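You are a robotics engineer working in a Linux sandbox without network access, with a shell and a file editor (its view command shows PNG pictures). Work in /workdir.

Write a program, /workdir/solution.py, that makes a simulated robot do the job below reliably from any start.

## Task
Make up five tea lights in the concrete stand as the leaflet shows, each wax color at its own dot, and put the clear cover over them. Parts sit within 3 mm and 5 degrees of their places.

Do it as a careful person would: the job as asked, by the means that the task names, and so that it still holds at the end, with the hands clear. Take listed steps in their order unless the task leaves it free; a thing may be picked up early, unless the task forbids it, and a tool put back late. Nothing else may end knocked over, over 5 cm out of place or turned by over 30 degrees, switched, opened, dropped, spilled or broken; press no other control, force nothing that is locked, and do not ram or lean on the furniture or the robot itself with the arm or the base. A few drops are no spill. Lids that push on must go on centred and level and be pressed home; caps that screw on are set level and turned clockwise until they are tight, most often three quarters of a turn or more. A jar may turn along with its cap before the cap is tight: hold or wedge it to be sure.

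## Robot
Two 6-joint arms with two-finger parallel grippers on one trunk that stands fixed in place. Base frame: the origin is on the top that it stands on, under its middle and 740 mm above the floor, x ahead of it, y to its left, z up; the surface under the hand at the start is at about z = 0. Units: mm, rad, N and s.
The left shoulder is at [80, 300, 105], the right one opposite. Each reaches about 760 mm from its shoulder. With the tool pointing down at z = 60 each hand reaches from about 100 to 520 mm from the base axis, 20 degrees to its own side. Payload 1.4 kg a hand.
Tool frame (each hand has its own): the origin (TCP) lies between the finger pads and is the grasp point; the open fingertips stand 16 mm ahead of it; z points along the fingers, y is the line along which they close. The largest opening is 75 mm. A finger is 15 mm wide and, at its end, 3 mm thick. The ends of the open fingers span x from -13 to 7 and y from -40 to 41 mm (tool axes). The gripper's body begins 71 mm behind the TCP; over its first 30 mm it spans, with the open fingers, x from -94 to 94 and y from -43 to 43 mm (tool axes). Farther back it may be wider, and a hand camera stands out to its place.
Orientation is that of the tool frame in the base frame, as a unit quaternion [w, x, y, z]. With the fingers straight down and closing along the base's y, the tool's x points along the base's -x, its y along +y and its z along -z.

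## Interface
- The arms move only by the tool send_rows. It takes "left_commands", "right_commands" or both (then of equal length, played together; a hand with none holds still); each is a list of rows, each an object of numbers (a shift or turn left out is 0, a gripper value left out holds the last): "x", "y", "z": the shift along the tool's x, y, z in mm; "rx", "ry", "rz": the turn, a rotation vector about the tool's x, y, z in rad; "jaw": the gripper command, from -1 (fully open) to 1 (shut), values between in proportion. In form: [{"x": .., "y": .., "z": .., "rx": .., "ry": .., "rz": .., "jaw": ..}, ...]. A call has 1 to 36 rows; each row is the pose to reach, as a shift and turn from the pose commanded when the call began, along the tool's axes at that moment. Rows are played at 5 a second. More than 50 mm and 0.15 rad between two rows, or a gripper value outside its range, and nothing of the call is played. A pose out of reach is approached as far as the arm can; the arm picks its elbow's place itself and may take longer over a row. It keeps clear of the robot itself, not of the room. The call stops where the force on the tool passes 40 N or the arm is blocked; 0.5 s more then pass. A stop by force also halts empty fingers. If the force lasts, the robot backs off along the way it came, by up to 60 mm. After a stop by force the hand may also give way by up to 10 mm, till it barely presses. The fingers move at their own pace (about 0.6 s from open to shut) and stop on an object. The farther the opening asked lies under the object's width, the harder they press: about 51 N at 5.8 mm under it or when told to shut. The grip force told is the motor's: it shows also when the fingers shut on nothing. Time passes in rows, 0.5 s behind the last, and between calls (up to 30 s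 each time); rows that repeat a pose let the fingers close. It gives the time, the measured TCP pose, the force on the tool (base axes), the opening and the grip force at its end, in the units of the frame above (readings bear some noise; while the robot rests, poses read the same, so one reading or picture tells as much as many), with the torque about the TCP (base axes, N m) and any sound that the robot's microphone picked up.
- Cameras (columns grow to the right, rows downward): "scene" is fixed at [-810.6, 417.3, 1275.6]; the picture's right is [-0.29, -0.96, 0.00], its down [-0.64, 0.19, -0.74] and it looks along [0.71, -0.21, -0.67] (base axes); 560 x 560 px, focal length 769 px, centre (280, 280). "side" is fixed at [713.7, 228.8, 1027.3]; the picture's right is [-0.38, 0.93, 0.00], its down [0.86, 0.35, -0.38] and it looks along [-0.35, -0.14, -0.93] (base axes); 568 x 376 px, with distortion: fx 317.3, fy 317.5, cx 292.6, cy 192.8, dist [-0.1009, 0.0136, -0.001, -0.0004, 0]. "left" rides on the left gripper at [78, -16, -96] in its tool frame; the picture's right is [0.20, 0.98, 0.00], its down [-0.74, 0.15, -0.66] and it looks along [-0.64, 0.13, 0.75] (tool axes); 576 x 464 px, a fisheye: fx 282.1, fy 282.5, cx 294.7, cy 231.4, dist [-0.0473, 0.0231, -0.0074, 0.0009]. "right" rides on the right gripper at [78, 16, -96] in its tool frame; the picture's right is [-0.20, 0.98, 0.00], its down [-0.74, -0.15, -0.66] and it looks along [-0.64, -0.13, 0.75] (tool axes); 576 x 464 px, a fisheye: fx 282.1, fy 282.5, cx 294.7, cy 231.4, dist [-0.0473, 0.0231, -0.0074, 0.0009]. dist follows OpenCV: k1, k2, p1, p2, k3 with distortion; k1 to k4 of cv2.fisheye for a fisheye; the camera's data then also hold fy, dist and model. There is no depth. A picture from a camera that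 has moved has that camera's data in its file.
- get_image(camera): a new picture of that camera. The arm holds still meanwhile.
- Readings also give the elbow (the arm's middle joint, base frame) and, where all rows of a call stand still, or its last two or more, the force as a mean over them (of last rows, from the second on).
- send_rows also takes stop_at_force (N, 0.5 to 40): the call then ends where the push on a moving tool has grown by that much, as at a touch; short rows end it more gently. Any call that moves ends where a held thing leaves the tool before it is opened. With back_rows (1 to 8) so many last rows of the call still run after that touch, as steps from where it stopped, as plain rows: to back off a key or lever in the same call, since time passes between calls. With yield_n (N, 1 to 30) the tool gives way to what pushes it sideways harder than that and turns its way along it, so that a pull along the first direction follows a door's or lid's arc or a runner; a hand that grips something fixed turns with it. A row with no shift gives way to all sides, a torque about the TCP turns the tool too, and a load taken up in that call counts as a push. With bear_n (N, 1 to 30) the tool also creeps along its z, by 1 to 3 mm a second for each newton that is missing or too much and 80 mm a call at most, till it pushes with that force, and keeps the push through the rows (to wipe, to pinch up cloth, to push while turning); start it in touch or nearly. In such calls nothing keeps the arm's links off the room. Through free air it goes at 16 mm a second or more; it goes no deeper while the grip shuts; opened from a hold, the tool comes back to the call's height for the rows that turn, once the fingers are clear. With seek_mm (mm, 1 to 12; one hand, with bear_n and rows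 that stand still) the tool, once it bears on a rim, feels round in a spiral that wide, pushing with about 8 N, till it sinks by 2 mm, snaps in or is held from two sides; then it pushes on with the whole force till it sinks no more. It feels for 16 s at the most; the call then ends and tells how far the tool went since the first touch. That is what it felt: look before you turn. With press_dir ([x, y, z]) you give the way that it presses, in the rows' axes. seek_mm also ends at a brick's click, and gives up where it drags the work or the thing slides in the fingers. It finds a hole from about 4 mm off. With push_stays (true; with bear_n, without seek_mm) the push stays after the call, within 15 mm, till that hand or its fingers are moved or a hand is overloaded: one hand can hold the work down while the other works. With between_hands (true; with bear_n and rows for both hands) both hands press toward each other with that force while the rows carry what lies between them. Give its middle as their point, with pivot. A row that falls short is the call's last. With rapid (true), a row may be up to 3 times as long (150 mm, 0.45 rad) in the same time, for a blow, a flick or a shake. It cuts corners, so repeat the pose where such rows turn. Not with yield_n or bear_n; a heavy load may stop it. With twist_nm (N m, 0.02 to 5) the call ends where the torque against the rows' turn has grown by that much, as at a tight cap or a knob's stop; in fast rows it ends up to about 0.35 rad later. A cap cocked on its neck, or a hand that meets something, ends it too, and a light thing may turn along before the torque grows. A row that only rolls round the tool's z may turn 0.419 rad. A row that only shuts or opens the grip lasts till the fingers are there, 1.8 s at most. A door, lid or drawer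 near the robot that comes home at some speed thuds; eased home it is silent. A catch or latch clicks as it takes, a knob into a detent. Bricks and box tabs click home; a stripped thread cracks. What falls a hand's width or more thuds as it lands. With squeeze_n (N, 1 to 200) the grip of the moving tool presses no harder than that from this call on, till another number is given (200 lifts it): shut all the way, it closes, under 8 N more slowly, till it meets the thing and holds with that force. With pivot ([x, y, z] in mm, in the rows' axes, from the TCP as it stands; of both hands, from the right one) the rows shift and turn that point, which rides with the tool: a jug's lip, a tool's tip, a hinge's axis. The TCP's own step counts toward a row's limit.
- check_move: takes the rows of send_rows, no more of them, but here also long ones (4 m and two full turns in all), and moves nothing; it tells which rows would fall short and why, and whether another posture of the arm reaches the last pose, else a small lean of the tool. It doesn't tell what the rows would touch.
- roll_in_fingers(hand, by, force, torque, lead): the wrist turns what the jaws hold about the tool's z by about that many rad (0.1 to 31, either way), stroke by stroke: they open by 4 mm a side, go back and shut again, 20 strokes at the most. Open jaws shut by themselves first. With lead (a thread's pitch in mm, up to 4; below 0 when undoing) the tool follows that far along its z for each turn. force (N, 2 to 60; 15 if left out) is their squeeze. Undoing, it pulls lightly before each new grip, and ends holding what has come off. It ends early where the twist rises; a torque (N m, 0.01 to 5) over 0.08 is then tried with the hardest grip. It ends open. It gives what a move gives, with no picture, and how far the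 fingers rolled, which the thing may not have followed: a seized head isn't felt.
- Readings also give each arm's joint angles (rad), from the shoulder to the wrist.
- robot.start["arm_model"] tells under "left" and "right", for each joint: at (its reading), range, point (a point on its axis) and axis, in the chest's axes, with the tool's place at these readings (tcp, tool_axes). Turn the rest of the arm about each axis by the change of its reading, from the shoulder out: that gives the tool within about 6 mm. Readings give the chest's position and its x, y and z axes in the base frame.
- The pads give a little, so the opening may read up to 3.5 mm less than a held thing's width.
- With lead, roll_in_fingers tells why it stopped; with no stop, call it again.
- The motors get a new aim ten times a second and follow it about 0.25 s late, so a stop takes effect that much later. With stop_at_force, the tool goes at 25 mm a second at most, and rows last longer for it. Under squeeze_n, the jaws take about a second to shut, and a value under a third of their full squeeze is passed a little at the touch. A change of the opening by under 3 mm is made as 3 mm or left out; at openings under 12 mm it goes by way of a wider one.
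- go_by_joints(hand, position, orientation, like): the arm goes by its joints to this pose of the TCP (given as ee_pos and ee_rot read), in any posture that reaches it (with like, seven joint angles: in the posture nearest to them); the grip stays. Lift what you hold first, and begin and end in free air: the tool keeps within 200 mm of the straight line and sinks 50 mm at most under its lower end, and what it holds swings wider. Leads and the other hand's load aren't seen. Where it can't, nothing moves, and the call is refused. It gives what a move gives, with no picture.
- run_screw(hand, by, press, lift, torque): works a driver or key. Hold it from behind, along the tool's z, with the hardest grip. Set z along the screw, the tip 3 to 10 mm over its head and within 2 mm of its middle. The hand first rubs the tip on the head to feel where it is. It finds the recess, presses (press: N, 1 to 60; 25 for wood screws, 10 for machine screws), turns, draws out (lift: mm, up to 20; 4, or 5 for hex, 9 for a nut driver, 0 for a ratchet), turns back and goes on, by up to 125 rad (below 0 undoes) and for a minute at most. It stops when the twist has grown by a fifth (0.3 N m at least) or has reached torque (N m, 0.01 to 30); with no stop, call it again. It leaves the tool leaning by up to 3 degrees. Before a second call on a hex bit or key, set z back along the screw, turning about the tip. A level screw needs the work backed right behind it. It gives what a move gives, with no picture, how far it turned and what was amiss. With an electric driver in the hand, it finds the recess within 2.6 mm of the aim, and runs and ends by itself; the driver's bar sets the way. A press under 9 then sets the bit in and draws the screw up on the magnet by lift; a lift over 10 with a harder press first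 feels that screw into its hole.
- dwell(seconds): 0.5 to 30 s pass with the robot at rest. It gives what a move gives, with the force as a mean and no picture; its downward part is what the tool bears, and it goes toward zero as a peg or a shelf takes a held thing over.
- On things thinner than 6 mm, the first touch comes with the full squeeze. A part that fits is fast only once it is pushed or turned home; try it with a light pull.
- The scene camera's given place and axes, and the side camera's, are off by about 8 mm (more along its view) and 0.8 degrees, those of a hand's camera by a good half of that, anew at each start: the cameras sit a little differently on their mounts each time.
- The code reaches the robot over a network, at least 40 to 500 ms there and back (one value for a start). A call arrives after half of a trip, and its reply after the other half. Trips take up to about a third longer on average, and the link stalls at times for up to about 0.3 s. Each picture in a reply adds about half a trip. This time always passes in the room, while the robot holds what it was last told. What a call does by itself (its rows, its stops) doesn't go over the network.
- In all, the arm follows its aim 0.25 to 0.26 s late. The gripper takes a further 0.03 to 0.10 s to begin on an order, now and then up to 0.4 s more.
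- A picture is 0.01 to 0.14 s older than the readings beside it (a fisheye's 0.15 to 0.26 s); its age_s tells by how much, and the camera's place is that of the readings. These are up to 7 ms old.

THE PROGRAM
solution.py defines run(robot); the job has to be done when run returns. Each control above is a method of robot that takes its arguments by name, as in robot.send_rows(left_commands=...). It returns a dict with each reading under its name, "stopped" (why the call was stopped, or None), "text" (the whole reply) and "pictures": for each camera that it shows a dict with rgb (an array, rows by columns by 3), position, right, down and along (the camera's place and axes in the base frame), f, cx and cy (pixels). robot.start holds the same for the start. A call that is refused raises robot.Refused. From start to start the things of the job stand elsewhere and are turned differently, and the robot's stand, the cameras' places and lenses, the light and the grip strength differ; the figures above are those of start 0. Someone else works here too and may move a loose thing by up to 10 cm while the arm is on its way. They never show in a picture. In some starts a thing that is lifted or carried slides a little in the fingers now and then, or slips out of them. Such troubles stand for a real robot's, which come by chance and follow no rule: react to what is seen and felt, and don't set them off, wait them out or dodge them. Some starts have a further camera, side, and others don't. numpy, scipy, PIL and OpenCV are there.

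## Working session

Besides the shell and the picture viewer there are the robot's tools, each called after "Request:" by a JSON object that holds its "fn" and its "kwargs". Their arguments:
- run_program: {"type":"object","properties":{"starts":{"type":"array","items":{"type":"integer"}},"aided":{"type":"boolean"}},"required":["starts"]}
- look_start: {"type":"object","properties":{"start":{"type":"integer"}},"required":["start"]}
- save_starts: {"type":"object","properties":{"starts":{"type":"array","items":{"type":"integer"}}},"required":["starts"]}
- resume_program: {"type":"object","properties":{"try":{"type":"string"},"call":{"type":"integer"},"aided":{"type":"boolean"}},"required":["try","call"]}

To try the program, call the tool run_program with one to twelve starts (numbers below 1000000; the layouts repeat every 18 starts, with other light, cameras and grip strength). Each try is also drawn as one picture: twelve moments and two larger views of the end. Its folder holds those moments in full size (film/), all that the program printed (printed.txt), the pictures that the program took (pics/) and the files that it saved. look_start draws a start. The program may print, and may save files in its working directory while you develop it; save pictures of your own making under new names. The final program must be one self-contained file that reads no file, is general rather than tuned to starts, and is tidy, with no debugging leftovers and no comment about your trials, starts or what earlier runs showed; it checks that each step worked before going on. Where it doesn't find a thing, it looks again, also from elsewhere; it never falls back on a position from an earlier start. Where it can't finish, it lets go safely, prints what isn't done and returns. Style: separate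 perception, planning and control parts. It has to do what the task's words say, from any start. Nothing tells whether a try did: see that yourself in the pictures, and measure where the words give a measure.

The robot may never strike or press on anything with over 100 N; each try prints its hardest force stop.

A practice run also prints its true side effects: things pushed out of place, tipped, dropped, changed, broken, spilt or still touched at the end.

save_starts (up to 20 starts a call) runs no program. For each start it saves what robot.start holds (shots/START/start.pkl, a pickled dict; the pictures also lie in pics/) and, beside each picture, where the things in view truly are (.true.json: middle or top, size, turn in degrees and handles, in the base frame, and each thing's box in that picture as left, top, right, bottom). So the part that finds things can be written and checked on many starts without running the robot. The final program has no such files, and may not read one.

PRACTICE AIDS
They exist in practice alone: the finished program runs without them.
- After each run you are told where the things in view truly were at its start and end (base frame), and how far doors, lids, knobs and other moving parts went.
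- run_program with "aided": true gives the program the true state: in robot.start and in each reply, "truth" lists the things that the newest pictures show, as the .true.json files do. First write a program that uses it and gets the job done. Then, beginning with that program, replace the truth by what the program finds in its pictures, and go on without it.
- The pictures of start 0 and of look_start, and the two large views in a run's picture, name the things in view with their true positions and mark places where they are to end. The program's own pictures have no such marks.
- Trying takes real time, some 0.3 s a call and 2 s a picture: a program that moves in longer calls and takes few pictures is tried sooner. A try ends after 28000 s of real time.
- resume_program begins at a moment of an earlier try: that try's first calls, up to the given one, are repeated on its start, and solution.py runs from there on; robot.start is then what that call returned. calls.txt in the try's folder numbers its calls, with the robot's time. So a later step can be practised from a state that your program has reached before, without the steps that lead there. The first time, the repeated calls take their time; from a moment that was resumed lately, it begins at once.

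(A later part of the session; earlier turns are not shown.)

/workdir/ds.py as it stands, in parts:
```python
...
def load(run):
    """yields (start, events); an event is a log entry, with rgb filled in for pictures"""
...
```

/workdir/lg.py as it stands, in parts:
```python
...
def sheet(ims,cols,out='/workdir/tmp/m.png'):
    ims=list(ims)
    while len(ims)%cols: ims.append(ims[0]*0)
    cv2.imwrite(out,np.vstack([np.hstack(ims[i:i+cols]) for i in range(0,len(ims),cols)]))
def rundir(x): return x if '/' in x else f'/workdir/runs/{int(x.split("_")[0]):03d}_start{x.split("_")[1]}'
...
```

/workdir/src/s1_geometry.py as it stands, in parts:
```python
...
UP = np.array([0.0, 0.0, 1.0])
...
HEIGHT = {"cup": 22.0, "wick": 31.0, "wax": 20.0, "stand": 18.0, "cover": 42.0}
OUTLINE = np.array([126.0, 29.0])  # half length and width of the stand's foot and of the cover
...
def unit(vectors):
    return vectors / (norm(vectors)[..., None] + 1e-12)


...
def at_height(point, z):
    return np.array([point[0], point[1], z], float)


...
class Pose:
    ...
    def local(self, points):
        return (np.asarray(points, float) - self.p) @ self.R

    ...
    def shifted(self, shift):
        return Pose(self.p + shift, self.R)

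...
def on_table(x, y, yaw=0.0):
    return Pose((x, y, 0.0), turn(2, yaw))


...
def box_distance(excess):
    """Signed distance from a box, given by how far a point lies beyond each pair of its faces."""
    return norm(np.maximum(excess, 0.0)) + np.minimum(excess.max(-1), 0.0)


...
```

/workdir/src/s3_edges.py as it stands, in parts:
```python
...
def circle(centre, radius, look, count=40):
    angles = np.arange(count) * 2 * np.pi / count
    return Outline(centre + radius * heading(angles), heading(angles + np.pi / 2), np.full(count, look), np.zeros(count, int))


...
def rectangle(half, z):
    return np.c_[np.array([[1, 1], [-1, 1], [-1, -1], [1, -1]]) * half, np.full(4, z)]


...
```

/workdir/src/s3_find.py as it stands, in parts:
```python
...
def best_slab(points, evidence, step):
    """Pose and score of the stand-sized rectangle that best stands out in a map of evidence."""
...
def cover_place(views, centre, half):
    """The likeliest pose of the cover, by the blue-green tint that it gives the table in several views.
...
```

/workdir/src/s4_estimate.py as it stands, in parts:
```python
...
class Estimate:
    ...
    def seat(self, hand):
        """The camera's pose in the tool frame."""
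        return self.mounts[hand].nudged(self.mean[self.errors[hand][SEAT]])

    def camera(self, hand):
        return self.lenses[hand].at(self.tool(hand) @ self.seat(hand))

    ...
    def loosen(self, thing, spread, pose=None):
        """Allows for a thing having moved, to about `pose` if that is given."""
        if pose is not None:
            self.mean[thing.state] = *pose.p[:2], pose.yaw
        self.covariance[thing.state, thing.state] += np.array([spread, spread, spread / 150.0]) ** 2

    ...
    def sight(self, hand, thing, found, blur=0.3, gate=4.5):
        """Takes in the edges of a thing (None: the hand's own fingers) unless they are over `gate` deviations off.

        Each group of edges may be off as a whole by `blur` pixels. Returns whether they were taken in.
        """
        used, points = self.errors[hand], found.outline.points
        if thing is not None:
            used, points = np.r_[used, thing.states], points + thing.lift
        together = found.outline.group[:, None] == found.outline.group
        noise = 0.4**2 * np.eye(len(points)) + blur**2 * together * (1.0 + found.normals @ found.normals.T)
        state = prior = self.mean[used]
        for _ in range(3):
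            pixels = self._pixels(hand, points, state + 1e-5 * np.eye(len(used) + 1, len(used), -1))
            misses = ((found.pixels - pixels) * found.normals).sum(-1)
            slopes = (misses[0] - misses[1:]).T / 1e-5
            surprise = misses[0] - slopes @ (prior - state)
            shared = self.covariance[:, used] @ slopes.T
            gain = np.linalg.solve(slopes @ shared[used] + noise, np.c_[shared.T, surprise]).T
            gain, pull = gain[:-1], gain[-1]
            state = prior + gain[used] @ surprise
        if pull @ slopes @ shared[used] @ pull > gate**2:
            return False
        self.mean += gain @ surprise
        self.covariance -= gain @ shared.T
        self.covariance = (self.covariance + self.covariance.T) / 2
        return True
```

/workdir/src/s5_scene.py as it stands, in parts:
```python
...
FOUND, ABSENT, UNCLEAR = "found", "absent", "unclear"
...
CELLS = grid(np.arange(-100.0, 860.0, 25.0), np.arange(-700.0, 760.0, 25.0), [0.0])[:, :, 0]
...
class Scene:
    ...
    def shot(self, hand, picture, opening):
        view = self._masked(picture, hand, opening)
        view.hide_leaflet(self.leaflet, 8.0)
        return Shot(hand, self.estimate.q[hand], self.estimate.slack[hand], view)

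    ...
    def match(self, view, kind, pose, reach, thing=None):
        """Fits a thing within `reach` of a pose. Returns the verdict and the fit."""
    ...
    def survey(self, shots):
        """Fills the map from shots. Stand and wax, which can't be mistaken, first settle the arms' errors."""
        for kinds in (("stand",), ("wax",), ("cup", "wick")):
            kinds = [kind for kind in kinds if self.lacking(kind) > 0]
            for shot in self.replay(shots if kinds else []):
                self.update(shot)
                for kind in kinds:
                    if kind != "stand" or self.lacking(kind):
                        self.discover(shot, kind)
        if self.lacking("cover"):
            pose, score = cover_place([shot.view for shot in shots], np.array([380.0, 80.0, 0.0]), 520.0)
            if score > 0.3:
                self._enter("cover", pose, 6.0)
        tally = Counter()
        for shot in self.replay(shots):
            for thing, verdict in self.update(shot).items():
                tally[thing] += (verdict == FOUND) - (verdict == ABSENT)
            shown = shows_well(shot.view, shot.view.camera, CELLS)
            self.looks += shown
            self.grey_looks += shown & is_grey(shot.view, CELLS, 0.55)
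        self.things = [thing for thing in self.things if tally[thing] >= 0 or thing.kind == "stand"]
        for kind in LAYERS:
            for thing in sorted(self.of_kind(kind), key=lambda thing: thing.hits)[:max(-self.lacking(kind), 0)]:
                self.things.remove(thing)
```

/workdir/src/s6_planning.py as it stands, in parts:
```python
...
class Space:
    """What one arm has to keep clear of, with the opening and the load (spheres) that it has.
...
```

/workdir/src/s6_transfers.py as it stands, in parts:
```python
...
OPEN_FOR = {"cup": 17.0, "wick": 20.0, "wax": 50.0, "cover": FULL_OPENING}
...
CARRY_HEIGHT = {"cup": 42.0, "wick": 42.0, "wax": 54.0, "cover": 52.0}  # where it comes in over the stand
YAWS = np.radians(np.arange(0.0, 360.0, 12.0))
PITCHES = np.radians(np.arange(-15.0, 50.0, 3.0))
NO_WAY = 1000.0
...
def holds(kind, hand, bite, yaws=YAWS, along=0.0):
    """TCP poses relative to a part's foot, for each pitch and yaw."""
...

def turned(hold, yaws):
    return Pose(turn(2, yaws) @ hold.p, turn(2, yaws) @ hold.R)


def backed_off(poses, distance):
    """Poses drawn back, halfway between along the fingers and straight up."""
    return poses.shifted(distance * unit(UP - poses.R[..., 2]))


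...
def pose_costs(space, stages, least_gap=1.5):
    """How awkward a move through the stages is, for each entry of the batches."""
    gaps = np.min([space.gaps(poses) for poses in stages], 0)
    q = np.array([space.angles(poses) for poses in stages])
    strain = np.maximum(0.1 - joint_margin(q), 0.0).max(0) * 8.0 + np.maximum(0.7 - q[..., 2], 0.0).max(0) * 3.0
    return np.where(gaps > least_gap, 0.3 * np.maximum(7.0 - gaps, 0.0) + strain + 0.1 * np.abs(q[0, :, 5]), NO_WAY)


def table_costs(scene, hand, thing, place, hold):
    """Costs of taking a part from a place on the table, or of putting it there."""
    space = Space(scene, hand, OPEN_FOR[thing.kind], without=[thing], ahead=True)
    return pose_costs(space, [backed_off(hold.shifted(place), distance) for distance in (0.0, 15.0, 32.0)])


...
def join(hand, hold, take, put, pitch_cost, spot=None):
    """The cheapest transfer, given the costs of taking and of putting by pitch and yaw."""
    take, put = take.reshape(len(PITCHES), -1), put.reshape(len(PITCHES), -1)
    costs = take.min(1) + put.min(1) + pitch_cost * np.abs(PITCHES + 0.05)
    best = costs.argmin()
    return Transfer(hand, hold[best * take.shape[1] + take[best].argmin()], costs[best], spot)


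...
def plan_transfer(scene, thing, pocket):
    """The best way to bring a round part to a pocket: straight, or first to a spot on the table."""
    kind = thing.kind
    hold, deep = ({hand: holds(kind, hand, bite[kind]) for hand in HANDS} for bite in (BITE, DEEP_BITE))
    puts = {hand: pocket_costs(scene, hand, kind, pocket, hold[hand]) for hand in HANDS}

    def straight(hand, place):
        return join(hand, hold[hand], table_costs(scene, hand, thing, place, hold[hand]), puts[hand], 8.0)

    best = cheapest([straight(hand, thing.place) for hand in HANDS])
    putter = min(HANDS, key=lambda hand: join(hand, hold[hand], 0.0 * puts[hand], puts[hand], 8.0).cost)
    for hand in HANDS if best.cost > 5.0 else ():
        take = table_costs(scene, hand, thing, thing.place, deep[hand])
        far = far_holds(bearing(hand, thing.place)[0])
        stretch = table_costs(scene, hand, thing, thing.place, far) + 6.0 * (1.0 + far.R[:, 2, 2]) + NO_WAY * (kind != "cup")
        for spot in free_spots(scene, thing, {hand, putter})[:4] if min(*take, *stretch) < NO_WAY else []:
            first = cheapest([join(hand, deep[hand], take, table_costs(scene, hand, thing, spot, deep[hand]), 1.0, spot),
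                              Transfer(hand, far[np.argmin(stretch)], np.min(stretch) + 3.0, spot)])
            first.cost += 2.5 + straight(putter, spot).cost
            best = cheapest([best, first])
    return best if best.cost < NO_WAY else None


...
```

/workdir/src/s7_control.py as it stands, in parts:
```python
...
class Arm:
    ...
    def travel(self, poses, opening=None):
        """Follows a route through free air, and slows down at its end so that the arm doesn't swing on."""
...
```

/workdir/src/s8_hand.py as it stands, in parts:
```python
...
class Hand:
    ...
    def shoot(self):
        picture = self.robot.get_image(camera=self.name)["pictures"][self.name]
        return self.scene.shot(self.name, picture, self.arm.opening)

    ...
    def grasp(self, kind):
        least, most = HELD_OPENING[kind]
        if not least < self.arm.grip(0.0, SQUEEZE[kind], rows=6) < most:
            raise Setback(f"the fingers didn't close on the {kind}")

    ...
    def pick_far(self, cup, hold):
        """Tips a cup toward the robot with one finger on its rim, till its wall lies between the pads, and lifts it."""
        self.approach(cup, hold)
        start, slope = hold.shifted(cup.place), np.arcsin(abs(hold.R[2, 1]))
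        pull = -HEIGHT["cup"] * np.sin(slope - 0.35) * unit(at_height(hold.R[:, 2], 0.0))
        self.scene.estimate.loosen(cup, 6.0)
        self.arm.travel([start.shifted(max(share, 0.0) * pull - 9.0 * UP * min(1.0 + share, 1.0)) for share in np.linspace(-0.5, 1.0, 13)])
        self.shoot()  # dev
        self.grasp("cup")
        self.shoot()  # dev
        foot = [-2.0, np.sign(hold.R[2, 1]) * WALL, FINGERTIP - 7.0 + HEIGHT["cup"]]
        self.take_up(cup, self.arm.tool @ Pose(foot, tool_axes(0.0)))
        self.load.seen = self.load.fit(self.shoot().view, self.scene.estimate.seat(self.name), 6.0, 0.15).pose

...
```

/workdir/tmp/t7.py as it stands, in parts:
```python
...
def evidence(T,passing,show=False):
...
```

```bash
cd /workdir; cat src/s9_job.py; cat exp/dev.py exp/rec.py; cat build.py; cat lg.py
```

```text
from s8_hand import *  # dev
# ======================================================================================
# The job
# ======================================================================================

PATIENCE = 10  # setbacks that each stage of the job may have


class Job:
    def __init__(self, robot):
        start = robot.start
        estimate = Estimate({hand: read_pose(start, hand) for hand in HANDS},
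                            {hand: Camera(start["pictures"][hand]) for hand in HANDS})
        self.scene = Scene(start, estimate)
        self.hands = {hand: Hand(robot, hand, self.scene) for hand in HANDS}
        self.tries = Counter()

    def hand(self, name):
        """A hand to work with, with the other one out of its way."""
        self.hands[other(name)].park()
        return self.hands[name]

    def survey(self, interest, count):
        """Looks over the cells of interest with the cameras of the hands."""
        shots = []
        for name, poses in viewpoints(self.scene, HANDS, interest * self.scene.table, count).items():
            for pose in poses:
                hand = self.hands[name]
                try:
                    self.hand(name).go(pose, None if hand.load else FULL_OPENING)
                except Setback:
                    continue
                shots.append(hand.shoot())
                if hand.load:
                    hand.load.hide(shots[-1].view)
        self.scene.survey(shots)

    def find(self, kinds):
        """Searches for what the map lacks of some kinds: where it was missed, then all over the table."""
        scene = self.scene
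        for near, count in ((140.0, 4), (200.0, 6), (None, 22), (None, 12), (None, 12)):
            lacking = [kind for kind in kinds if scene.lacking(kind) > 0]
            missed = [thing for thing in scene.things if thing.kind in lacking and thing.misses >= GONE]
            if lacking and near is None:
                self.survey(0.4**scene.looks, count)
            elif missed:
                self.survey(np.any([norm(CELLS - thing.place) < near for thing in missed], 0) * 1.0, count)

    def fetch(self, kind):
        """Picks up the next part of a kind. Returns the hand, and the spot where it has to change its hold."""
        scene = self.scene
        self.find(["stand", kind])
        choices = [(thing, pocket) for thing in scene.of_kind(kind) if scene.one("stand")
                   for pocket in ([None] if kind == "cover" else scene.pockets_for(thing))]
        if not choices:
            raise Setback(f"the next {kind} or its place isn't found")
        thing, pocket = min(choices, key=lambda choice: (self.tries[choice[0]] // 2, norm(choice[0].place - scene.one("stand").place)))
        self.tries[thing] += 1
        transfer = plan_cover(scene, thing) if kind == "cover" else plan_transfer(scene, thing, pocket)
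        if transfer is None:
            raise Setback(f"a {kind} is out of reach")
        hand = self.hand(transfer.hand)
        (hand.pick_cover if kind == "cover" else hand.pick)(thing, transfer.hold)
        return hand, transfer.spot

    def deliver(self, hand):
        """Puts a hand's load in its place. Returns False if the hand can't get it there."""
        scene = self.scene
        self.find(["stand"])
        for pocket in [] if not scene.one("stand") else [None] if hand.load.kind == "cover" else scene.pockets_for(scene.carried):
            yaw = plan_put(scene, hand.name, hand.held.inverse(), pocket)
            if yaw is not None:
                self.hand(hand.name)
                hand.put_cover(yaw) if pocket is None else hand.put_in(pocket, yaw)
                return True
        return False

    def set_down(self, hand, spot=None):
        self.hand(hand.name).put_down(plan_set_down(self.scene, hand.name, hand.held.inverse(), spot))

    def advance(self, kind):
        """Moves one part of a kind on: into its place, or to where it can be taken better."""
        hand, spot = next((hand for hand in self.hands.values() if hand.load), None), None
        if hand is None:
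            hand, spot = self.fetch(kind)
        else:
            self.tries[hand.load] += 1
        if spot is not None or self.tries[hand.load] > 1 or not self.deliver(hand):
            self.set_down(hand, spot)

    def done(self, kind):
        return self.scene.covered if kind == "cover" else min(self.scene.filled) > LAYERS.index(kind)

    def stage(self, kind):
        setbacks, upset = 0, False
        for _ in range(4 * PATIENCE):
            if self.done(kind) or setbacks > PATIENCE:
                break
            try:
                for hand in self.hands.values() if upset else ():
                    hand.recover()
                upset = False
                self.advance(kind)
            except Setback as setback:
                print(setback)
                setbacks, upset = setbacks + 1, True
        return self.done(kind)

    def run(self):
        self.find(list(HEIGHT))
        for kind in (*LAYERS, "cover"):
            if not self.stage(kind):
                print(f"Not done: the {kind} stage; parts per pocket: {self.scene.filled}")
                break
        for hand in self.hands.values():
            hand.recover()
            if hand.load:
                self.set_down(hand)
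            hand.park()


def run(robot):
    Job(robot).run()
import pickle, time, sys, traceback, os
class Recorder:
    """dev only: records replies (without pixels), the call stack and the program's beliefs"""
    def __init__(s, robot): s._r = robot; s.start = robot.start; s.Refused = robot.Refused; s.log = []; s.job = None
    def __getattr__(s, name):
        f = getattr(s._r, name)
        def call(**k):
            stack = []; fr = sys._getframe(1)
            while fr and fr.f_code.co_name != 'run': stack.append(fr.f_code.co_name); fr = fr.f_back
            if s.log and s.job: s.log[-1]['after'] = belief(s.job)
            t = time.time(); r = f(**k)
            slim = {n: v for n, v in r.items() if n not in ('pictures', 'text')}
            slim['pictures'] = {c: {n: v for n, v in p.items() if n != 'rgb'} for c, p in r.get('pictures', {}).items()}
            s.log.append(dict(name=name, args=k, reply=slim, tag='/'.join(stack[::-1]), t=t, dt=time.time() - t, cpu=time.process_time(), text=r.get('text', '') if r.get('stopped') else '')); return r
        return call
    def save(s): pickle.dump((s.start, s.log), open('rec.pkl', 'wb'))
def belief(job):
    sc = job.scene; e = sc.estimate; P = lambda T: (T.p, T.R)
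    return dict(tool={h: P(e.tool(h)) for h in HANDS}, cam={h: P(e.camera(h).pose) for h in HANDS}, filled=list(sc.filled), leaflet=P(sc.leaflet),
                things=[(t.kind, list(HUES)[t.votes.argmax()] if t.kind == 'wax' else None, np.r_[t.place[:2], t.pose.yaw], t.hits, t.misses) for t in sc.things],
                seated=[(t.kind, P(t.pose), e.mean[t.state].copy(), t.hits, t.misses) for t in sc.seated], doubt={h: job.hands[h].arm.doubt for h in HANDS},
                load=next(((h.load.kind, P(h.load.seen)) for h in job.hands.values() if h.load), None), opening={h: job.hands[h].arm.opening for h in HANDS})
_run, _init = run, Job.__init__
def run(robot):
    robot = Recorder(robot)
    def init(job, r): _init(job, r); robot.job = job
    Job.__init__ = init
    import builtins; globals()['print'] = lambda *a, **k: builtins.print(f'#{len(robot.log)}', *a, **k)
    t = time.time()
    try: _run(robot)
    except Exception: traceback.print_exc(limit=-4, file=sys.stdout)
    finally:
        if robot.log and robot.job: robot.log[-1]['after'] = belief(robot.job)
        robot.save(); import resource
        print(f'[{len(robot.log)} calls {time.time() - t:.0f}s cpu {time.process_time():.0f}s {resource.getrusage(0).ru_maxrss >> 10}MB {os.uname().nodename[:6]}]')
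import pickle, time
class Recorder:
    """dev only: records replies (without pixels) next to the pictures that the runner saves"""
    def __init__(s, robot): s._r = robot; s.start = robot.start; s.Refused = robot.Refused; s.log = []; s.tag = ''
    def __getattr__(s, name):
        f = getattr(s._r, name)
        def call(**k):
            t = time.time(); r = f(**k)
            slim = {n: v for n, v in r.items() if n not in ('pictures', 'text')}
            slim['pictures'] = {c: {n: v for n, v in p.items() if n != 'rgb'} for c, p in r.get('pictures', {}).items()}
            s.log.append(dict(name=name, args=k, reply=slim, tag=s.tag, t=t, dt=time.time() - t, text=r.get('text', '') if r.get('stopped') or name == 'check_move' else '')); return r
        return call
    def save(s): pickle.dump((s.start, s.log), open('rec.pkl', 'wb'))
"""build.py [extra files] : concatenates src modules (and experiment files) into solution.py"""
import sys, glob, re
args = sys.argv[1:]
out = 'solution.py'
if args and args[0] == '-o': out = args[1]; args = args[2:]
if args and args[0] == '--only': files = args[1:]
else: files = sorted(glob.glob('src/s*.py')) + args
parts = []
for f in files:
    text = ''.join(l for l in open(f) if not (l.rstrip().endswith('# dev') and (l.startswith('from s') or not args)))
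    parts.append(text.strip('\n') + '\n')
open(out, 'w').write('\n\n'.join(parts))
print(out, sum(p.count('\n') for p in parts), 'lines')
"""lg.py run [first last] : prints the log of a dev run ; lg.py run -p no... : pictures with beliefs"""
from ds import *
from s9_job import *
def P(t): return Pose(*t)
def short(tag): return '/'.join(t for t in tag.split('/') if t not in ('play','shoot','<lambda>','fill','bring','find_all','stage','advance','fetch','deliver','move','travel','look'))
def near(T,kind,p,col=None):
    c=[t for t in T if kind_of(t['name'])==kind]
    return min(c,key=lambda t:norm(np.array(t['centre'][:2])-p[:2])) if c else None
def show(run,a=0,b=10**9,only=None):
    s,log=load(run)
    for e in log[max(a-1,0):b]:
        r=e['reply']; B=e.get('after')
        if only and only not in e['tag']: continue
        if e['name']=='send_rows':
            h='left' if 'left_commands' in e['args'] else 'right'; rows=e['args'][h+'_commands']; T=P(B['tool'][h])
            print(e['no'],h[0],short(e['tag']),len(rows),np.array([rows[-1][k] for k in 'xyz']).round(1),'tcp',T.p.round(1),f"p{np.degrees(np.arccos(-T.R[2,2])):.0f} op {r[h+'_opening']} g {r[h+'_gripper_force']}",'F',r[h+'_wrist_force'],r['stopped'] or '')
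        else: print(e['no'],'   PIC' if e['name']=='get_image' else e['name'],short(e['tag']))
def prior(log,no):
    return next(e['after'] for e in log[no-2::-1] if 'after' in e)
def view_of(log,no,after=True):
    e=log[no-1]; (h,p),=e['reply']['pictures'].items(); B=e['after'] if after else prior(log,no)
    v=View(rgb(p),Camera(p).at(P(B['cam'][h]))); v.hide_gripper(P(B['tool'][h]),B['opening'][h]); return h,v,B
def pic(log,no,sc=1.,box=None,marks=True):
    h,v,B=view_of(log,no); im=cv2.resize(v.raw[...,::-1],None,fx=sc,fy=sc,interpolation=cv2.INTER_CUBIC); eye=v.camera.pose.p
    items=[(k,on_table(*x),(0,0,255) if m else (0,255,0)) for k,c,x,hi,m in B['things']]
    items+=[(k,P(T),(0,0,255) if m else (255,255,0)) for k,T,x,hi,m in B.get('seated',[]) if k!='wick']
    if B['load']: items.append((B['load'][0],v.camera.pose@P(B['load'][1]),(0,255,255)))
    for k,T,col in items if marks else []:
        o=stand_outline(T.local(eye),B['filled']) if k=='stand' else lines(np.roll(rectangle(OUTLINE,42),1,0),rectangle(OUTLINE,42),0,4.) if k=='cover' else part_outline(k,T.local(eye))
        pts=T(o.points); pts=pts[v.camera.pose.local(pts)[:,2]>0]
        for q in v.camera.project(pts): cv2.circle(im,tuple(np.round((q+.5)*sc-.5).astype(int)),0 if sc<2 else 1,col,-1)
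    if box: im=im[int(box[1]*sc):int(box[3]*sc),int(box[0]*sc):int(box[2]*sc)].copy()
    cv2.putText(im,f"{no} {short(log[no-1]['tag'])}",(3,14),0,.45,(0,255,255)); return im
def sheet(ims,cols,out='/workdir/tmp/m.png'):
    ims=list(ims)
    while len(ims)%cols: ims.append(ims[0]*0)
    cv2.imwrite(out,np.vstack([np.hstack(ims[i:i+cols]) for i in range(0,len(ims),cols)]))
def rundir(x): return x if '/' in x else f'/workdir/runs/{int(x.split("_")[0]):03d}_start{x.split("_")[1]}'
if __name__=='__main__':
    a=sys.argv[1:]; run=rundir(a[0])
    if len(a)>1 and a[1] in('-p','-z','-Z'):
        s,log=load(run); z=a[1]; nos=[int(n) for n in a[2:]]
        sheet([pic(log,n,*{'-p':(1.,None),'-z':(1.6,(120,70,480,330)),'-Z':(3.,(210,130,390,290))}[z]) for n in nos],min(3,len(nos)))
    elif len(a)>1 and not a[1].isdigit(): show(run,only=a[1])
    else: show(run,*map(int,a[1:]))
def moves(run):
    """true moves of things between the pictures that show them"""
    s,log=load(run); known=[]
    for no,r in [(0,s)]+[(e['no'],e['reply']) for e in log]:
        for t in r.get('truth',[]):
            k=kind_of(t['name']); c=np.array(t['centre'])
            if not k: continue
            if not any(n==t['name'] and norm(c-p)<2.5 for n,p in known):
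                known.append((t['name'],c))
                if c[2]<HEIGHT[k]/2+1.5 and no: yield no,t
```

View /workdir/start0/pics/000_scene.png

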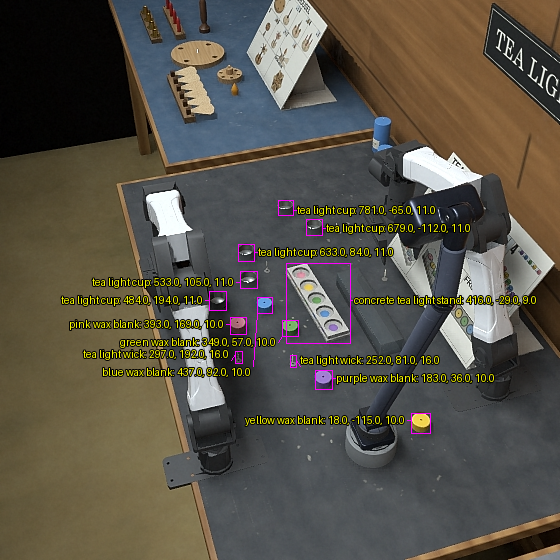

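```bash
cd /workdir; ls runs | tail -40; cat ds.py; cat tmp/cv1.py; cat tmp/cd1.py; cat tmp/tr.py; df -h /workdir | tail -1; nproc; free -g
```

```text
002_start2
003_start2
004_start2
004_start9
005_start2
006_start2
007_start2
007_start9
008_start9
010_start0
010_start11
010_start16
010_start17
010_start22
010_start3
010_start31
010_start5
011_start13
011_start2
011_start3
011_start9
012_start2
012_start9
013_start13
013_start16
013_start2
013_start3
013_start5
013_start9
014_start0
014_start11
014_start12
014_start3
015_start18
015_start29
016_start24
016_start36
016_start47
"""dev: dataset loader for recorded runs"""
import sys, pickle, glob, json, os
sys.path.insert(0, '/workdir/src')
import numpy as np, cv2
np.set_printoptions(precision=2, suppress=True, linewidth=190)
from scipy.spatial.transform import Rotation
from s1_geometry import *
def rpose(r, h):
    q = r[h + '_ee_rot']; return Pose(r[h + '_ee_pos'], Rotation.from_quat([*q[1:], q[0]]).as_matrix())
def load(run):
    """yields (start, events); an event is a log entry, with rgb filled in for pictures"""
    start, log = pickle.load(open(f'{run}/rec.pkl', 'rb'))
    files = sorted((f for f in glob.glob(f'{run}/pics/*.png') if int(os.path.basename(f).split('_')[0]) > 0), key=lambda f: int(os.path.basename(f).split('_')[0]))
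    shots = [(c, p) for e in log for c, p in e['reply'].get('pictures', {}).items()]
    files = files[len(files) - len(shots):] if len(files) > len(shots) else files
    for i, e in enumerate(log): e['no'] = i + 1
    for (c, p), f in zip(shots, files):
        assert f.endswith(c + '.png'), (c, f); p['file'] = f
    return start, log
def rgb(p):
    if 'rgb' not in p: p['rgb'] = cv2.imread(p['file'])[..., ::-1].copy()
    return p
def kind_of(name):
    if 'tea light' not in name and 'wax blank' not in name and 'cover' not in name: return None
    for k in ('stand', 'cover', 'cup', 'wick', 'wax'):
        if k in name: return k
def truths(start, log):
    out = {}
    for r in [start] + [e['reply'] for e in log]:
        for t in r.get('truth', []): out[(t['name'], tuple(t['centre']))] = t
    return list(out.values())
SURVEYS = sorted(glob.glob('/workdir/runs/010_start*'))
from lg import *
ims=[]
for f in sorted(glob.glob('/workdir/tmp/cache/*.pkl')):
    truth,views=pickle.load(open(f,'rb')); c=[t for t in truth if t[0]=='cover']; name=os.path.basename(f)[1:-4].replace('start','')
    pose,score=cover_place([v for n,v in views],np.array([380.,80,0]),520.)
    if not c: print(name,'?',round(score,2),end='; '); continue
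    T=on_table(*c[0][1][:2],c[0][2]); st=[t for t in truth if t[0]=='stand'][0][1]; l=T.local(pose.p)*np.sign(T.local(st)[1])
    print(name,f'{score:.2f} along {l[0]:.0f} toward {l[1]:.0f} yaw {np.degrees(wrap(pose.yaw-T.yaw,np.pi)):.0f} gap {abs(T.local(st)[1]):.0f}',end='; ')
    if 0:
        pts=T(polyline(rectangle(OUTLINE,42),10.,True)); sc=[(v.shows(pts).mean()/norm(v.camera.pose.p-T.p),n,v) for n,v in views]
        for s_,n,v in sorted(sc,key=lambda a:-a[0])[:3]:
            im=np.clip(v.raw[...,::-1]*1.6,0,255).astype(np.uint8).copy()
            for q in v.camera.project(T(np.vstack([rectangle(OUTLINE,42),rectangle(OUTLINE,0)]))): cv2.circle(im,tuple(q.round().astype(int)),2,(0,0,255),-1)
            cv2.putText(im,f'{name}#{n}',(3,14),0,.5,(0,255,255)); ims.append(im)

"""caches calibrated survey views with truth in the belief frame"""
from lg import *
import os
def build(run):
    s,log=load(run); est=Estimate({h:rpose(s,h) for h in HANDS},{h:Camera(s['pictures'][h]) for h in HANDS}); sc=Scene(s,est); shots=[]; nos=[]
    for e in log[:48]:
        if 'tag' in e and 'survey' not in e['tag'] and '010' not in run: break
        if e['name']=='send_rows':
            for h in HANDS: est.follow(h,rpose(e['reply'],h))
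        for h,p in e['reply']['pictures'].items(): shots.append(sc.shot(h,rgb(p),75)); nos.append(e['no'])
    T=[t for t in truths(s,log[:nos[-1]]) if kind_of(t['name'])]
    if not T: return None
    sc.survey(shots); A=[];B=[]
    for th in sc.things:
        t=near(T,th.kind,th.place)
        if t and th.kind in RADIUS and norm(th.place[:2]-t['centre'][:2])<25: A.append(th.place[:2]); B.append(t['centre'][:2])
    A,B=np.array(A),np.array(B); a,b=A-A.mean(0),B-B.mean(0); ang=np.arctan2((b[:,0]*a[:,1]-b[:,1]*a[:,0]).sum(),(a*b).sum())
    f=lambda p:np.r_[turn(2,ang)[:2,:2]@(np.array(p[:2])-B.mean(0))+A.mean(0),0]
    truth=[(kind_of(t['name']),f(t['centre']),np.radians(t['yaw'])+ang) for t in T]
    views=[]
    for shot,no in zip(sc.replay(shots),nos):
        shot.view.camera=est.camera(shot.hand); views.append((no,shot.view))
    for no,v in views: v.shed(); v.__dict__.pop('well_clear',None)
    return truth,views
if __name__=='__main__':
    os.makedirs('/workdir/tmp/cache',exist_ok=True)
    for run in sorted(glob.glob('/workdir/runs/01[0-9]_start*')+glob.glob('/workdir/runs/0[2-9][0-9]_start*'))[int(sys.argv[1])::2]:
        out='/workdir/tmp/cache/'+os.path.basename(run)+'.pkl'
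        if os.path.exists(out) or not os.path.exists(run+'/rec.pkl'): continue
        try: r=build(run)
        except Exception as e: print(run,repr(e)); continue
        if r: pickle.dump(r,open(out,'wb'))
from lg import *
def track(run,a,b,kind='cup'):
    s,log=load(rundir(run))
    for e in log[a-1:b]:
        r=e['reply']; B=e.get('after')
        if e['name']=='send_rows':
            h='left' if 'left_commands' in e['args'] else 'right'; T=P(B['tool'][h]); tip=T([0,0,16.])
            print(e['no'],h[0],short(e['tag'])[-20:],'tip',tip.round(1),f"p{np.degrees(np.arccos(-T.R[2,2])):.0f} op {r[h+'_opening']}",'F',r[h+'_wrist_force'],r['stopped'] or '')
        elif 'truth' in r:
            t=near(r['truth'],kind,tip)
            if t: print(e['no'],'     ',t['centre'],t.get('size'),{k:v for k,v in t.items() if k not in('name','centre','size','box','handles')})
if __name__=='__main__': track(sys.argv[1],int(sys.argv[2]),int(sys.argv[3]),*sys.argv[4:])
/dev/vda        252G  4.1G   78G   5% /
2
               total        used        free      shared  buff/cache   available
Mem:               3           0           2           0           0           3
Swap:              0           0           0
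```

```bash
cd /workdir; cat > tmp/cs2.py <<'EOF'
from lg import *
import s3_find
orig=s3_find.best_slab; keep={}
def spy(points,ev,step):
    keep['a']=(points,ev,step); return orig(points,ev,step)
s3_find.best_slab=spy
for f in sorted(glob.glob('/workdir/tmp/cache/*.pkl')):
    truth,views=pickle.load(open(f,'rb')); name=os.path.basename(f)[1:-4].replace('start','')
    pose,score=s3_find.cover_place([v for n,v in views],np.array([380.,80,0]),520.)
    pts,ev,step=keep['a']; ev=ev.copy(); ev[box_distance(np.abs(pose.local(pts)[...,:2])-OUTLINE)<15]=0
    p2,s2=orig(pts,ev,step)
    print(name,f'{score:.2f}/{s2:.2f}',end='; ')
EOF
PYTHONPATH=/workdir python3 tmp/cs2.py
```

```text
Traceback (most recent call last):
  File "/workdir/tmp/cs2.py", line 1, in <module>
    from lg import *
  File "/workdir/lg.py", line 2, in <module>
    from ds import *
  File "/workdir/ds.py", line 4, in <module>
    import numpy as np, cv2
ModuleNotFoundError: No module named 'cv2'
```

```bash
cd /workdir; cat > tmp/cs3.py <<'EOF'
from lg import *
import s3_find
orig=s3_find.best_slab; keep={}
def spy(points,ev,step):
    keep['a']=(points,ev,step); return orig(points,ev,step)
s3_find.best_slab=spy
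ims=[]
for n in sys.argv[1:]:
    f=f'/workdir/tmp/cache/{os.path.basename(rundir(n))}.pkl'
    truth,views=pickle.load(open(f,'rb'))
    pose,score=s3_find.cover_place([v for n_,v in views],np.array([380.,80,0]),520.)
    pts,ev,step=keep['a']
    im=cv2.cvtColor(np.clip((ev+.5)/1.5*255,0,255).astype(np.uint8),cv2.COLOR_GRAY2BGR); im=cv2.resize(im,None,fx=1.5,fy=1.5)
    px=lambda p:tuple((((p[:2]-pts[0,0,:2])/step)[::-1]*1.5).round().astype(int))
    for k,c,y in truth:
        if k in('cover','stand'):
            for q in on_table(*c[:2],y)(rectangle(OUTLINE,0)): cv2.circle(im,px(q),2,(0,0,255) if k=='cover' else (0,255,0),-1)
    for _,v in views: cv2.circle(im,px(v.camera.pose.p),2,(255,0,0),-1)
    cv2.putText(im,f'{n} {score:.2f}',(3,14),0,.5,(0,255,255)); ims.append(im)
sheet(ims,3)
EOF
python3 tmp/cs3.py 11_2 13_9 10_31 13_16 14_0 11_13
```

```text
(no output)
```

View /workdir/tmp/m.png

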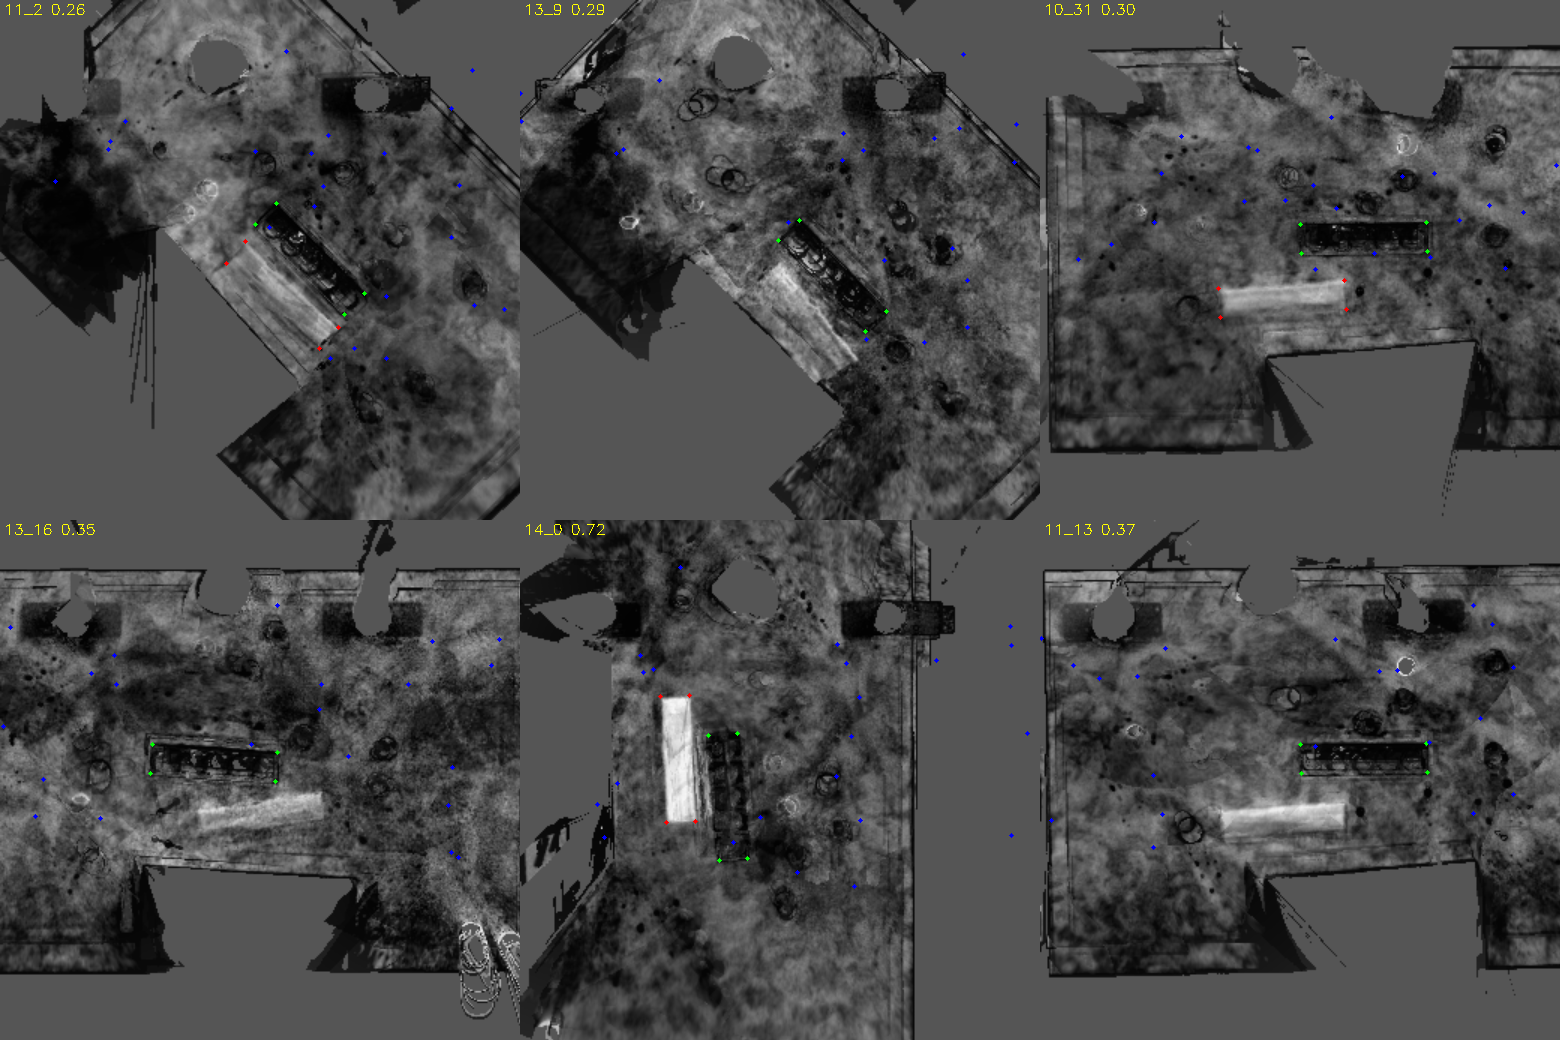

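```bash
cd /workdir; cat > tmp/cs4.py <<'EOF'
from lg import *
import s3_find
orig=s3_find.best_slab; keep={}
def spy(points,ev,step):
    keep['a']=(points,ev,step); return orig(points,ev,step)
s3_find.best_slab=spy
out='/workdir/tmp/ev.pkl'
if not os.path.exists(out):
    D={}
    for f in sorted(glob.glob('/workdir/tmp/cache/*.pkl')):
        truth,views=pickle.load(open(f,'rb')); name=os.path.basename(f)[1:-4].replace('start','')
        pose,score=s3_find.cover_place([v for n,v in views],np.array([380.,80,0]),520.)
        D[name]=(keep['a'],pose,truth)
    pickle.dump(D,open(out,'wb'))
D=pickle.load(open(out,'rb'))
def slab(points,evidence,step,w):
    size = evidence.shape[0]
    inner, outer = (tuple(int(2 * (half + rim) / step) // 2 * 2 + 1 for half in OUTLINE[::-1]) for rim in (-2.0, 14.0))
    best = (-np.inf, None)
    for yaw in np.arange(0.0, 180.0, 3.0):
        turned = cv2.getRotationMatrix2D((size / 2, size / 2), -yaw, 1.0)
        image = cv2.warpAffine(evidence.astype(np.float32), turned, (size, size))
        within, around = (cv2.boxFilter(image, -1, box, normalize=False, borderType=cv2.BORDER_CONSTANT) for box in (inner, outer))
        scores = within / np.prod(inner) - w*(around - within) / (np.prod(outer) - np.prod(inner))
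        _, score, _, cell = cv2.minMaxLoc(scores)
        if score > best[0]:
            column, row = cv2.invertAffineTransform(turned) @ [*cell, 1.0]
            best = (score, on_table(*(points[0, 0, :2] + step * np.array([row, column])), np.radians(yaw)))
    return best[::-1]
for w in (1.,.5):
  for name,((pts,ev,step),pose,truth) in D.items():
    ev=ev.copy()
    st=[t for t in truth if t[0]=='stand'][0]; S=on_table(*st[1][:2],st[2]); ev[box_distance(np.abs(S.local(pts)[...,:2])-OUTLINE)<10]=0
    p1,s1=slab(pts,ev,step,w); ev[box_distance(np.abs(pose.local(pts)[...,:2])-OUTLINE)<15]=0
    p2,s2=slab(pts,ev,step,w)
    print(name,f'{s1:.2f}/{s2:.2f}',pose.local(p1.p)[:2].round().astype(int),p2.p[:2].round(-1).astype(int) if w==1 else '',end='; ')
  print('\n')
EOF
python3 tmp/cs4.py
```

```text
10_0 0.61/0.16 [0 0] [500 150]; 10_11 0.59/0.15 [0 0] [590  40]; 10_16 0.35/0.20 [0 0] [620 500]; 10_17 0.41/0.15 [0 0] [820  60]; 10_22 0.38/0.16 [ 0 -3] [370 -80]; 10_3 0.53/0.17 [0 0] [ 800 -230]; 10_31 0.30/0.19 [0 0] [530  90]; 10_5 0.47/0.18 [0 0] [240 -70]; 11_13 0.37/0.22 [0 0] [ -10 -300]; 11_2 0.26/0.20 [-1  2] [270 -40]; 11_3 0.62/0.18 [0 0] [   0 -300]; 11_9 0.35/0.22 [-2  1] [ 100 -350]; 13_13 0.37/0.22 [0 0] [ -10 -310]; 13_16 0.35/0.20 [0 0] [630 470]; 13_2 0.26/0.20 [0 0] [260 -30]; 13_3 0.61/0.17 [0 0] [ 800 -180]; 13_5 0.41/0.16 [-2  2] [230 -70]; 13_9 0.29/0.17 [ 1 -2] [ 190 -170]; 14_0 0.72/0.16 [0 0] [  20 -270]; 14_11 0.72/0.14 [-3 -1] [760 380]; 14_12 0.44/0.17 [0 0] [-40 270]; 14_3 0.61/0.16 [0 0] [  0 270]; 15_18 0.66/0.16 [0 0] [  20 -270]; 15_29 0.63/0.14 [0 0] [ 570 -310]; 16_24 0.46/0.14 [0 0] [ 210 -220]; 16_36 0.76/0.15 [0 0] [420 110]; 16_47 0.67/0.15 [0 0] [ 20 180]; 

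10_0 0.57/0.10 [0 0] ; 10_11 0.54/0.11 [0 0] ; 10_16 0.32/0.13 [0 0] ; 10_17 0.35/0.11 [0 0] ; 10_22 0.34/0.11 [ 0 -3] ; 10_3 0.50/0.16 [0 0] ; 10_31 0.33/0.15 [3 0] ; 10_5 0.43/0.13 [0 0] ; 11_13 0.42/0.18 [0 0] ; 11_2 0.26/0.18 [-1  2] ; 11_3 0.60/0.12 [0 0] ; 11_9 0.32/0.20 [-2 -2] ; 13_13 0.42/0.18 [0 0] ; 13_16 0.35/0.13 [-3  3] ; 13_2 0.25/0.17 [ 0 -2] ; 13_3 0.59/0.11 [0 0] ; 13_5 0.40/0.15 [-2  2] ; 13_9 0.29/0.20 [-2 -3] ; 14_0 0.74/0.09 [0 0] ; 14_11 0.73/0.09 [-3 -1] ; 14_12 0.47/0.12 [0 0] ; 14_3 0.59/0.10 [0 0] ; 15_18 0.65/0.09 [0 0] ; 15_29 0.60/0.09 [0 0] ; 16_24 0.40/0.08 [0 0] ; 16_36 0.74/0.10 [0 0] ; 16_47 0.67/0.10 [0 0] ; 
```

```bash
cd /workdir; cat > tmp/cs5.py <<'EOF'
from lg import *
import s3_find
D=pickle.load(open('/workdir/tmp/ev.pkl','rb'))
sc=object.__new__(Scene); sc.things=[]; sc.lights=[[] for _ in range(5)]
for name,((pts,ev,step),pose,truth) in D.items():
    _,views=pickle.load(open(f'/workdir/tmp/cache/0{name.replace("_","_start")}.pkl','rb'))
    ev=ev.copy(); res=[]; p=pose
    for k in range(4):
        v=[sc.match(v,'cover',p,16.) for n,v in views]
        res.append(f"{sum(a==FOUND for a,f in v)}-{sum(a==ABSENT for a,f in v)}")
        ev[box_distance(np.abs(p.local(pts)[...,:2])-OUTLINE)<15]=0
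        p,_=best_slab(pts,ev,step)
    print(name,' '.join(res),end='; ')
EOF
python3 tmp/cs5.py
```

```text
10_0 6-0 0-2 1-0 1-0; 10_11 7-0 5-1 2-1 0-2; 10_16 8-0 0-0 0-1 0-0; 10_17 7-0 0-0 0-4 3-1; 10_22 9-0 0-1 1-1 2-0; 10_3 6-0 0-0 0-2 1-0; 10_31 10-0 3-0 2-1 0-0; 10_5 8-0 0-3 0-0 0-4; 11_13 6-0 0-0 0-0 0-0; 11_2 6-0 0-1 0-1 1-0; 11_3 3-0 0-0 0-0 0-2; 11_9 5-0 0-2 2-0 4-0; 13_13 6-0 0-0 0-0 0-0; 13_16 4-0 0-1 0-1 0-0; 13_2 3-0 0-0 0-0 0-0; 13_3 3-0 0-0 0-0 1-0; 13_5 3-0 0-4 2-2 0-5; 13_9 4-0 1-0 3-0 0-0; 14_0 5-0 0-1 0-1 0-0; 14_11 3-0 0-1 0-1 0-1; 14_12 4-0 0-1 0-0 0-3; 14_3 3-0 1-0 0-1 0-0; 15_18 4-0 0-1 0-1 0-1; 15_29 3-0 0-0 0-1 0-1; 16_24 2-0 0-0 0-0 0-0; 16_36 6-0 0-2 0-1 0-1; 16_47 4-0 0-1 0-0 0-2; 
```

```bash
cd /workdir; cp -r src bak/c8; python3 - <<'EOF'
import re
def sub(f,a,b):
    t=open(f).read(); assert t.count(a)==1,(f,a,t.count(a)); open(f,'w').write(t.replace(a,b))
sub('src/s5_scene.py','''            pose, score = cover_place([shot.view for shot in shots], np.array([380.0, 80.0, 0.0]), 520.0)
            if score > 0.3:
''','''            missed = [thing for thing in self.things if thing.kind == "cover" and len(shots) < 10]
            area = (missed[0].place, 260.0) if missed else (CELLS[self.table].mean(0), 520.0)
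            pose, score = cover_place([shot.view for shot in shots], *area)
            if score > 0.2:
''')
sub('src/s4_estimate.py','''        self.mean += gain @ surprise
        self.covariance -= gain @ shared.T
''','''        moved = np.ones(len(self.mean), bool)
        if thing is not None and thing.kind == "cover":  # its faint edges are too easily mistaken to tell of anything else
            moved = np.isin(np.arange(len(self.mean)), thing.state)
        self.mean += moved * (gain @ surprise)
        self.covariance -= (moved | moved[:, None]) * (gain @ shared.T)
''')
sub('src/s6_transfers.py','''def turned(hold, yaws):''','''def tipping_pull(hold):
    """The level pull on a cup's rim that tips it till its wall lies between the pads of a far hold."""
    slope = np.arcsin(np.abs(hold.R[..., 2, 1:2]))
    return -HEIGHT["cup"] * np.sin(slope - 0.35) * unit(hold.R[..., 2] * [1.0, 1.0, 0.0])


def turned(hold, yaws):''')
sub('src/s6_transfers.py','''    """Costs of taking a part from a place on the table, or of putting it there."""
    space = Space(scene, hand, OPEN_FOR[thing.kind], without=[thing], ahead=True)
    return pose_costs(space, [backed_off(hold.shifted(place), distance) for distance in (0.0, 15.0, 32.0)])
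''','''    """Costs of taking a part from a place on the table, or of putting it there. A low camera sees it badly."""
    space = Space(scene, hand, OPEN_FOR[thing.kind], without=[thing], ahead=True)
    eye = hold.p + hold.R @ scene.estimate.seat(hand).p
    stages = [backed_off(hold.shifted(place), distance) for distance in (0.0, 15.0, 32.0)]
    return pose_costs(space, stages) + 0.4 * np.maximum(52.0 - eye[:, 2], 0.0)


def far_costs(scene, hand, cup, hold):
    """Costs of taking a cup by far holds. The hand ends nearer, and so low that things stand taller beside it."""
    space = Space(scene, hand, OPEN_FOR["cup"], without=[cup], ahead=True)
    space.cylinders[:, 2] += TIPPING_DIP
    crowding = np.minimum(pose_costs(space, [hold.shifted(cup.place + tipping_pull(hold))]), 4.0)
    return table_costs(scene, hand, cup, cup.place, hold) + crowding + 6.0 * (1.0 + hold.R[:, 2, 2])
''')
sub('src/s6_transfers.py','''        stretch = table_costs(scene, hand, thing, thing.place, far) + 6.0 * (1.0 + far.R[:, 2, 2]) + NO_WAY * (kind != "cup")
''','''        stretch = far_costs(scene, hand, thing, far) if kind == "cup" else [NO_WAY]
''')
sub('src/s6_transfers.py','''np.min(stretch) + 3.0, spot)''','''np.min(stretch) + 2.0, spot)''')
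sub('src/s6_transfers.py','''YAWS = np''','''TIPPING_DIP = 9.0  # how far the hand sinks as it tips a cup that is too far for an upright hold
YAWS = np''')
sub('src/s8_hand.py','''        start, slope = hold.shifted(cup.place), np.arcsin(abs(hold.R[2, 1]))
        pull = -HEIGHT["cup"] * np.sin(slope - 0.35) * unit(at_height(hold.R[:, 2], 0.0))
        self.scene.estimate.loosen(cup, 6.0)
        self.arm.travel([start.shifted(max(share, 0.0) * pull - 9.0 * UP * min(1.0 + share, 1.0)) for share in np.linspace(-0.5, 1.0, 13)])
        self.shoot()  # dev
        self.grasp("cup")
        self.shoot()  # dev
''','''        start, pull = hold.shifted(cup.place), tipping_pull(hold)
        self.scene.estimate.loosen(cup, 6.0)
        self.arm.travel([start.shifted(max(share, 0.0) * pull - min(1.0 + share, 1.0) * TIPPING_DIP * UP)
                         for share in np.linspace(-0.5, 1.0, 13)])
        self.grasp("cup")
''')
EOF
cat tmp/r2.py; cat tmp/simscene.py
```

```text
from simscene import *
import time
def pl(p): return f'{p.hand[0]}{np.degrees(np.arccos(-p.hold.R[2,2])):.0f}/{p.cost:.1f}{("F" if abs(p.hold.R[2,1])>.1 else "R") if p.spot is not None else ""}' if p else 'NONE'
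for n in map(int,sys.argv[1:]) if sys.argv[1:] else range(18):
    sc=simscene(n); t=time.time(); print(n,end=' ')
    for lev,kind in enumerate(LAYERS):
        print('|',end='')
        for k,th in enumerate(sorted(sc.of_kind(kind),key=lambda t:norm(t.place-sc.one('stand').place))):
            p=plan_transfer(sc,th,k); print(pl(p),end=' ')
            sc.take(th); sc.seat(k)
    if sc.one('cover'):
        p=plan_cover(sc,sc.one('cover')); print('cover',pl(p),end=' ')
    print(round(time.time()-t))
"""dev: a Scene filled from the layout's true places"""
import sys; sys.path.insert(0,'/workdir')
from lg import *
LAY=pickle.load(open('/workdir/layouts.pkl','rb'))
def simscene(n):
    s=pickle.load(open(f'/workdir/shots/{n}/start.pkl','rb')); est=Estimate({h:rpose(s,h) for h in HANDS},{h:Camera(s['pictures'][h]) for h in HANDS}); sc=Scene(s,est)
    L=LAY[n%18]
    for k,c,x,y,yaw in L['things']:
        if k is None: continue
        t=est.add(k,on_table(x,y,np.radians(yaw)),1.); sc.things.append(t)
    sc.looks+=1; sc.grey_looks+=sc.table&(CELLS[...,1]<520)&(CELLS[...,0]<800)&(CELLS[...,0]>0)
    return sc
```

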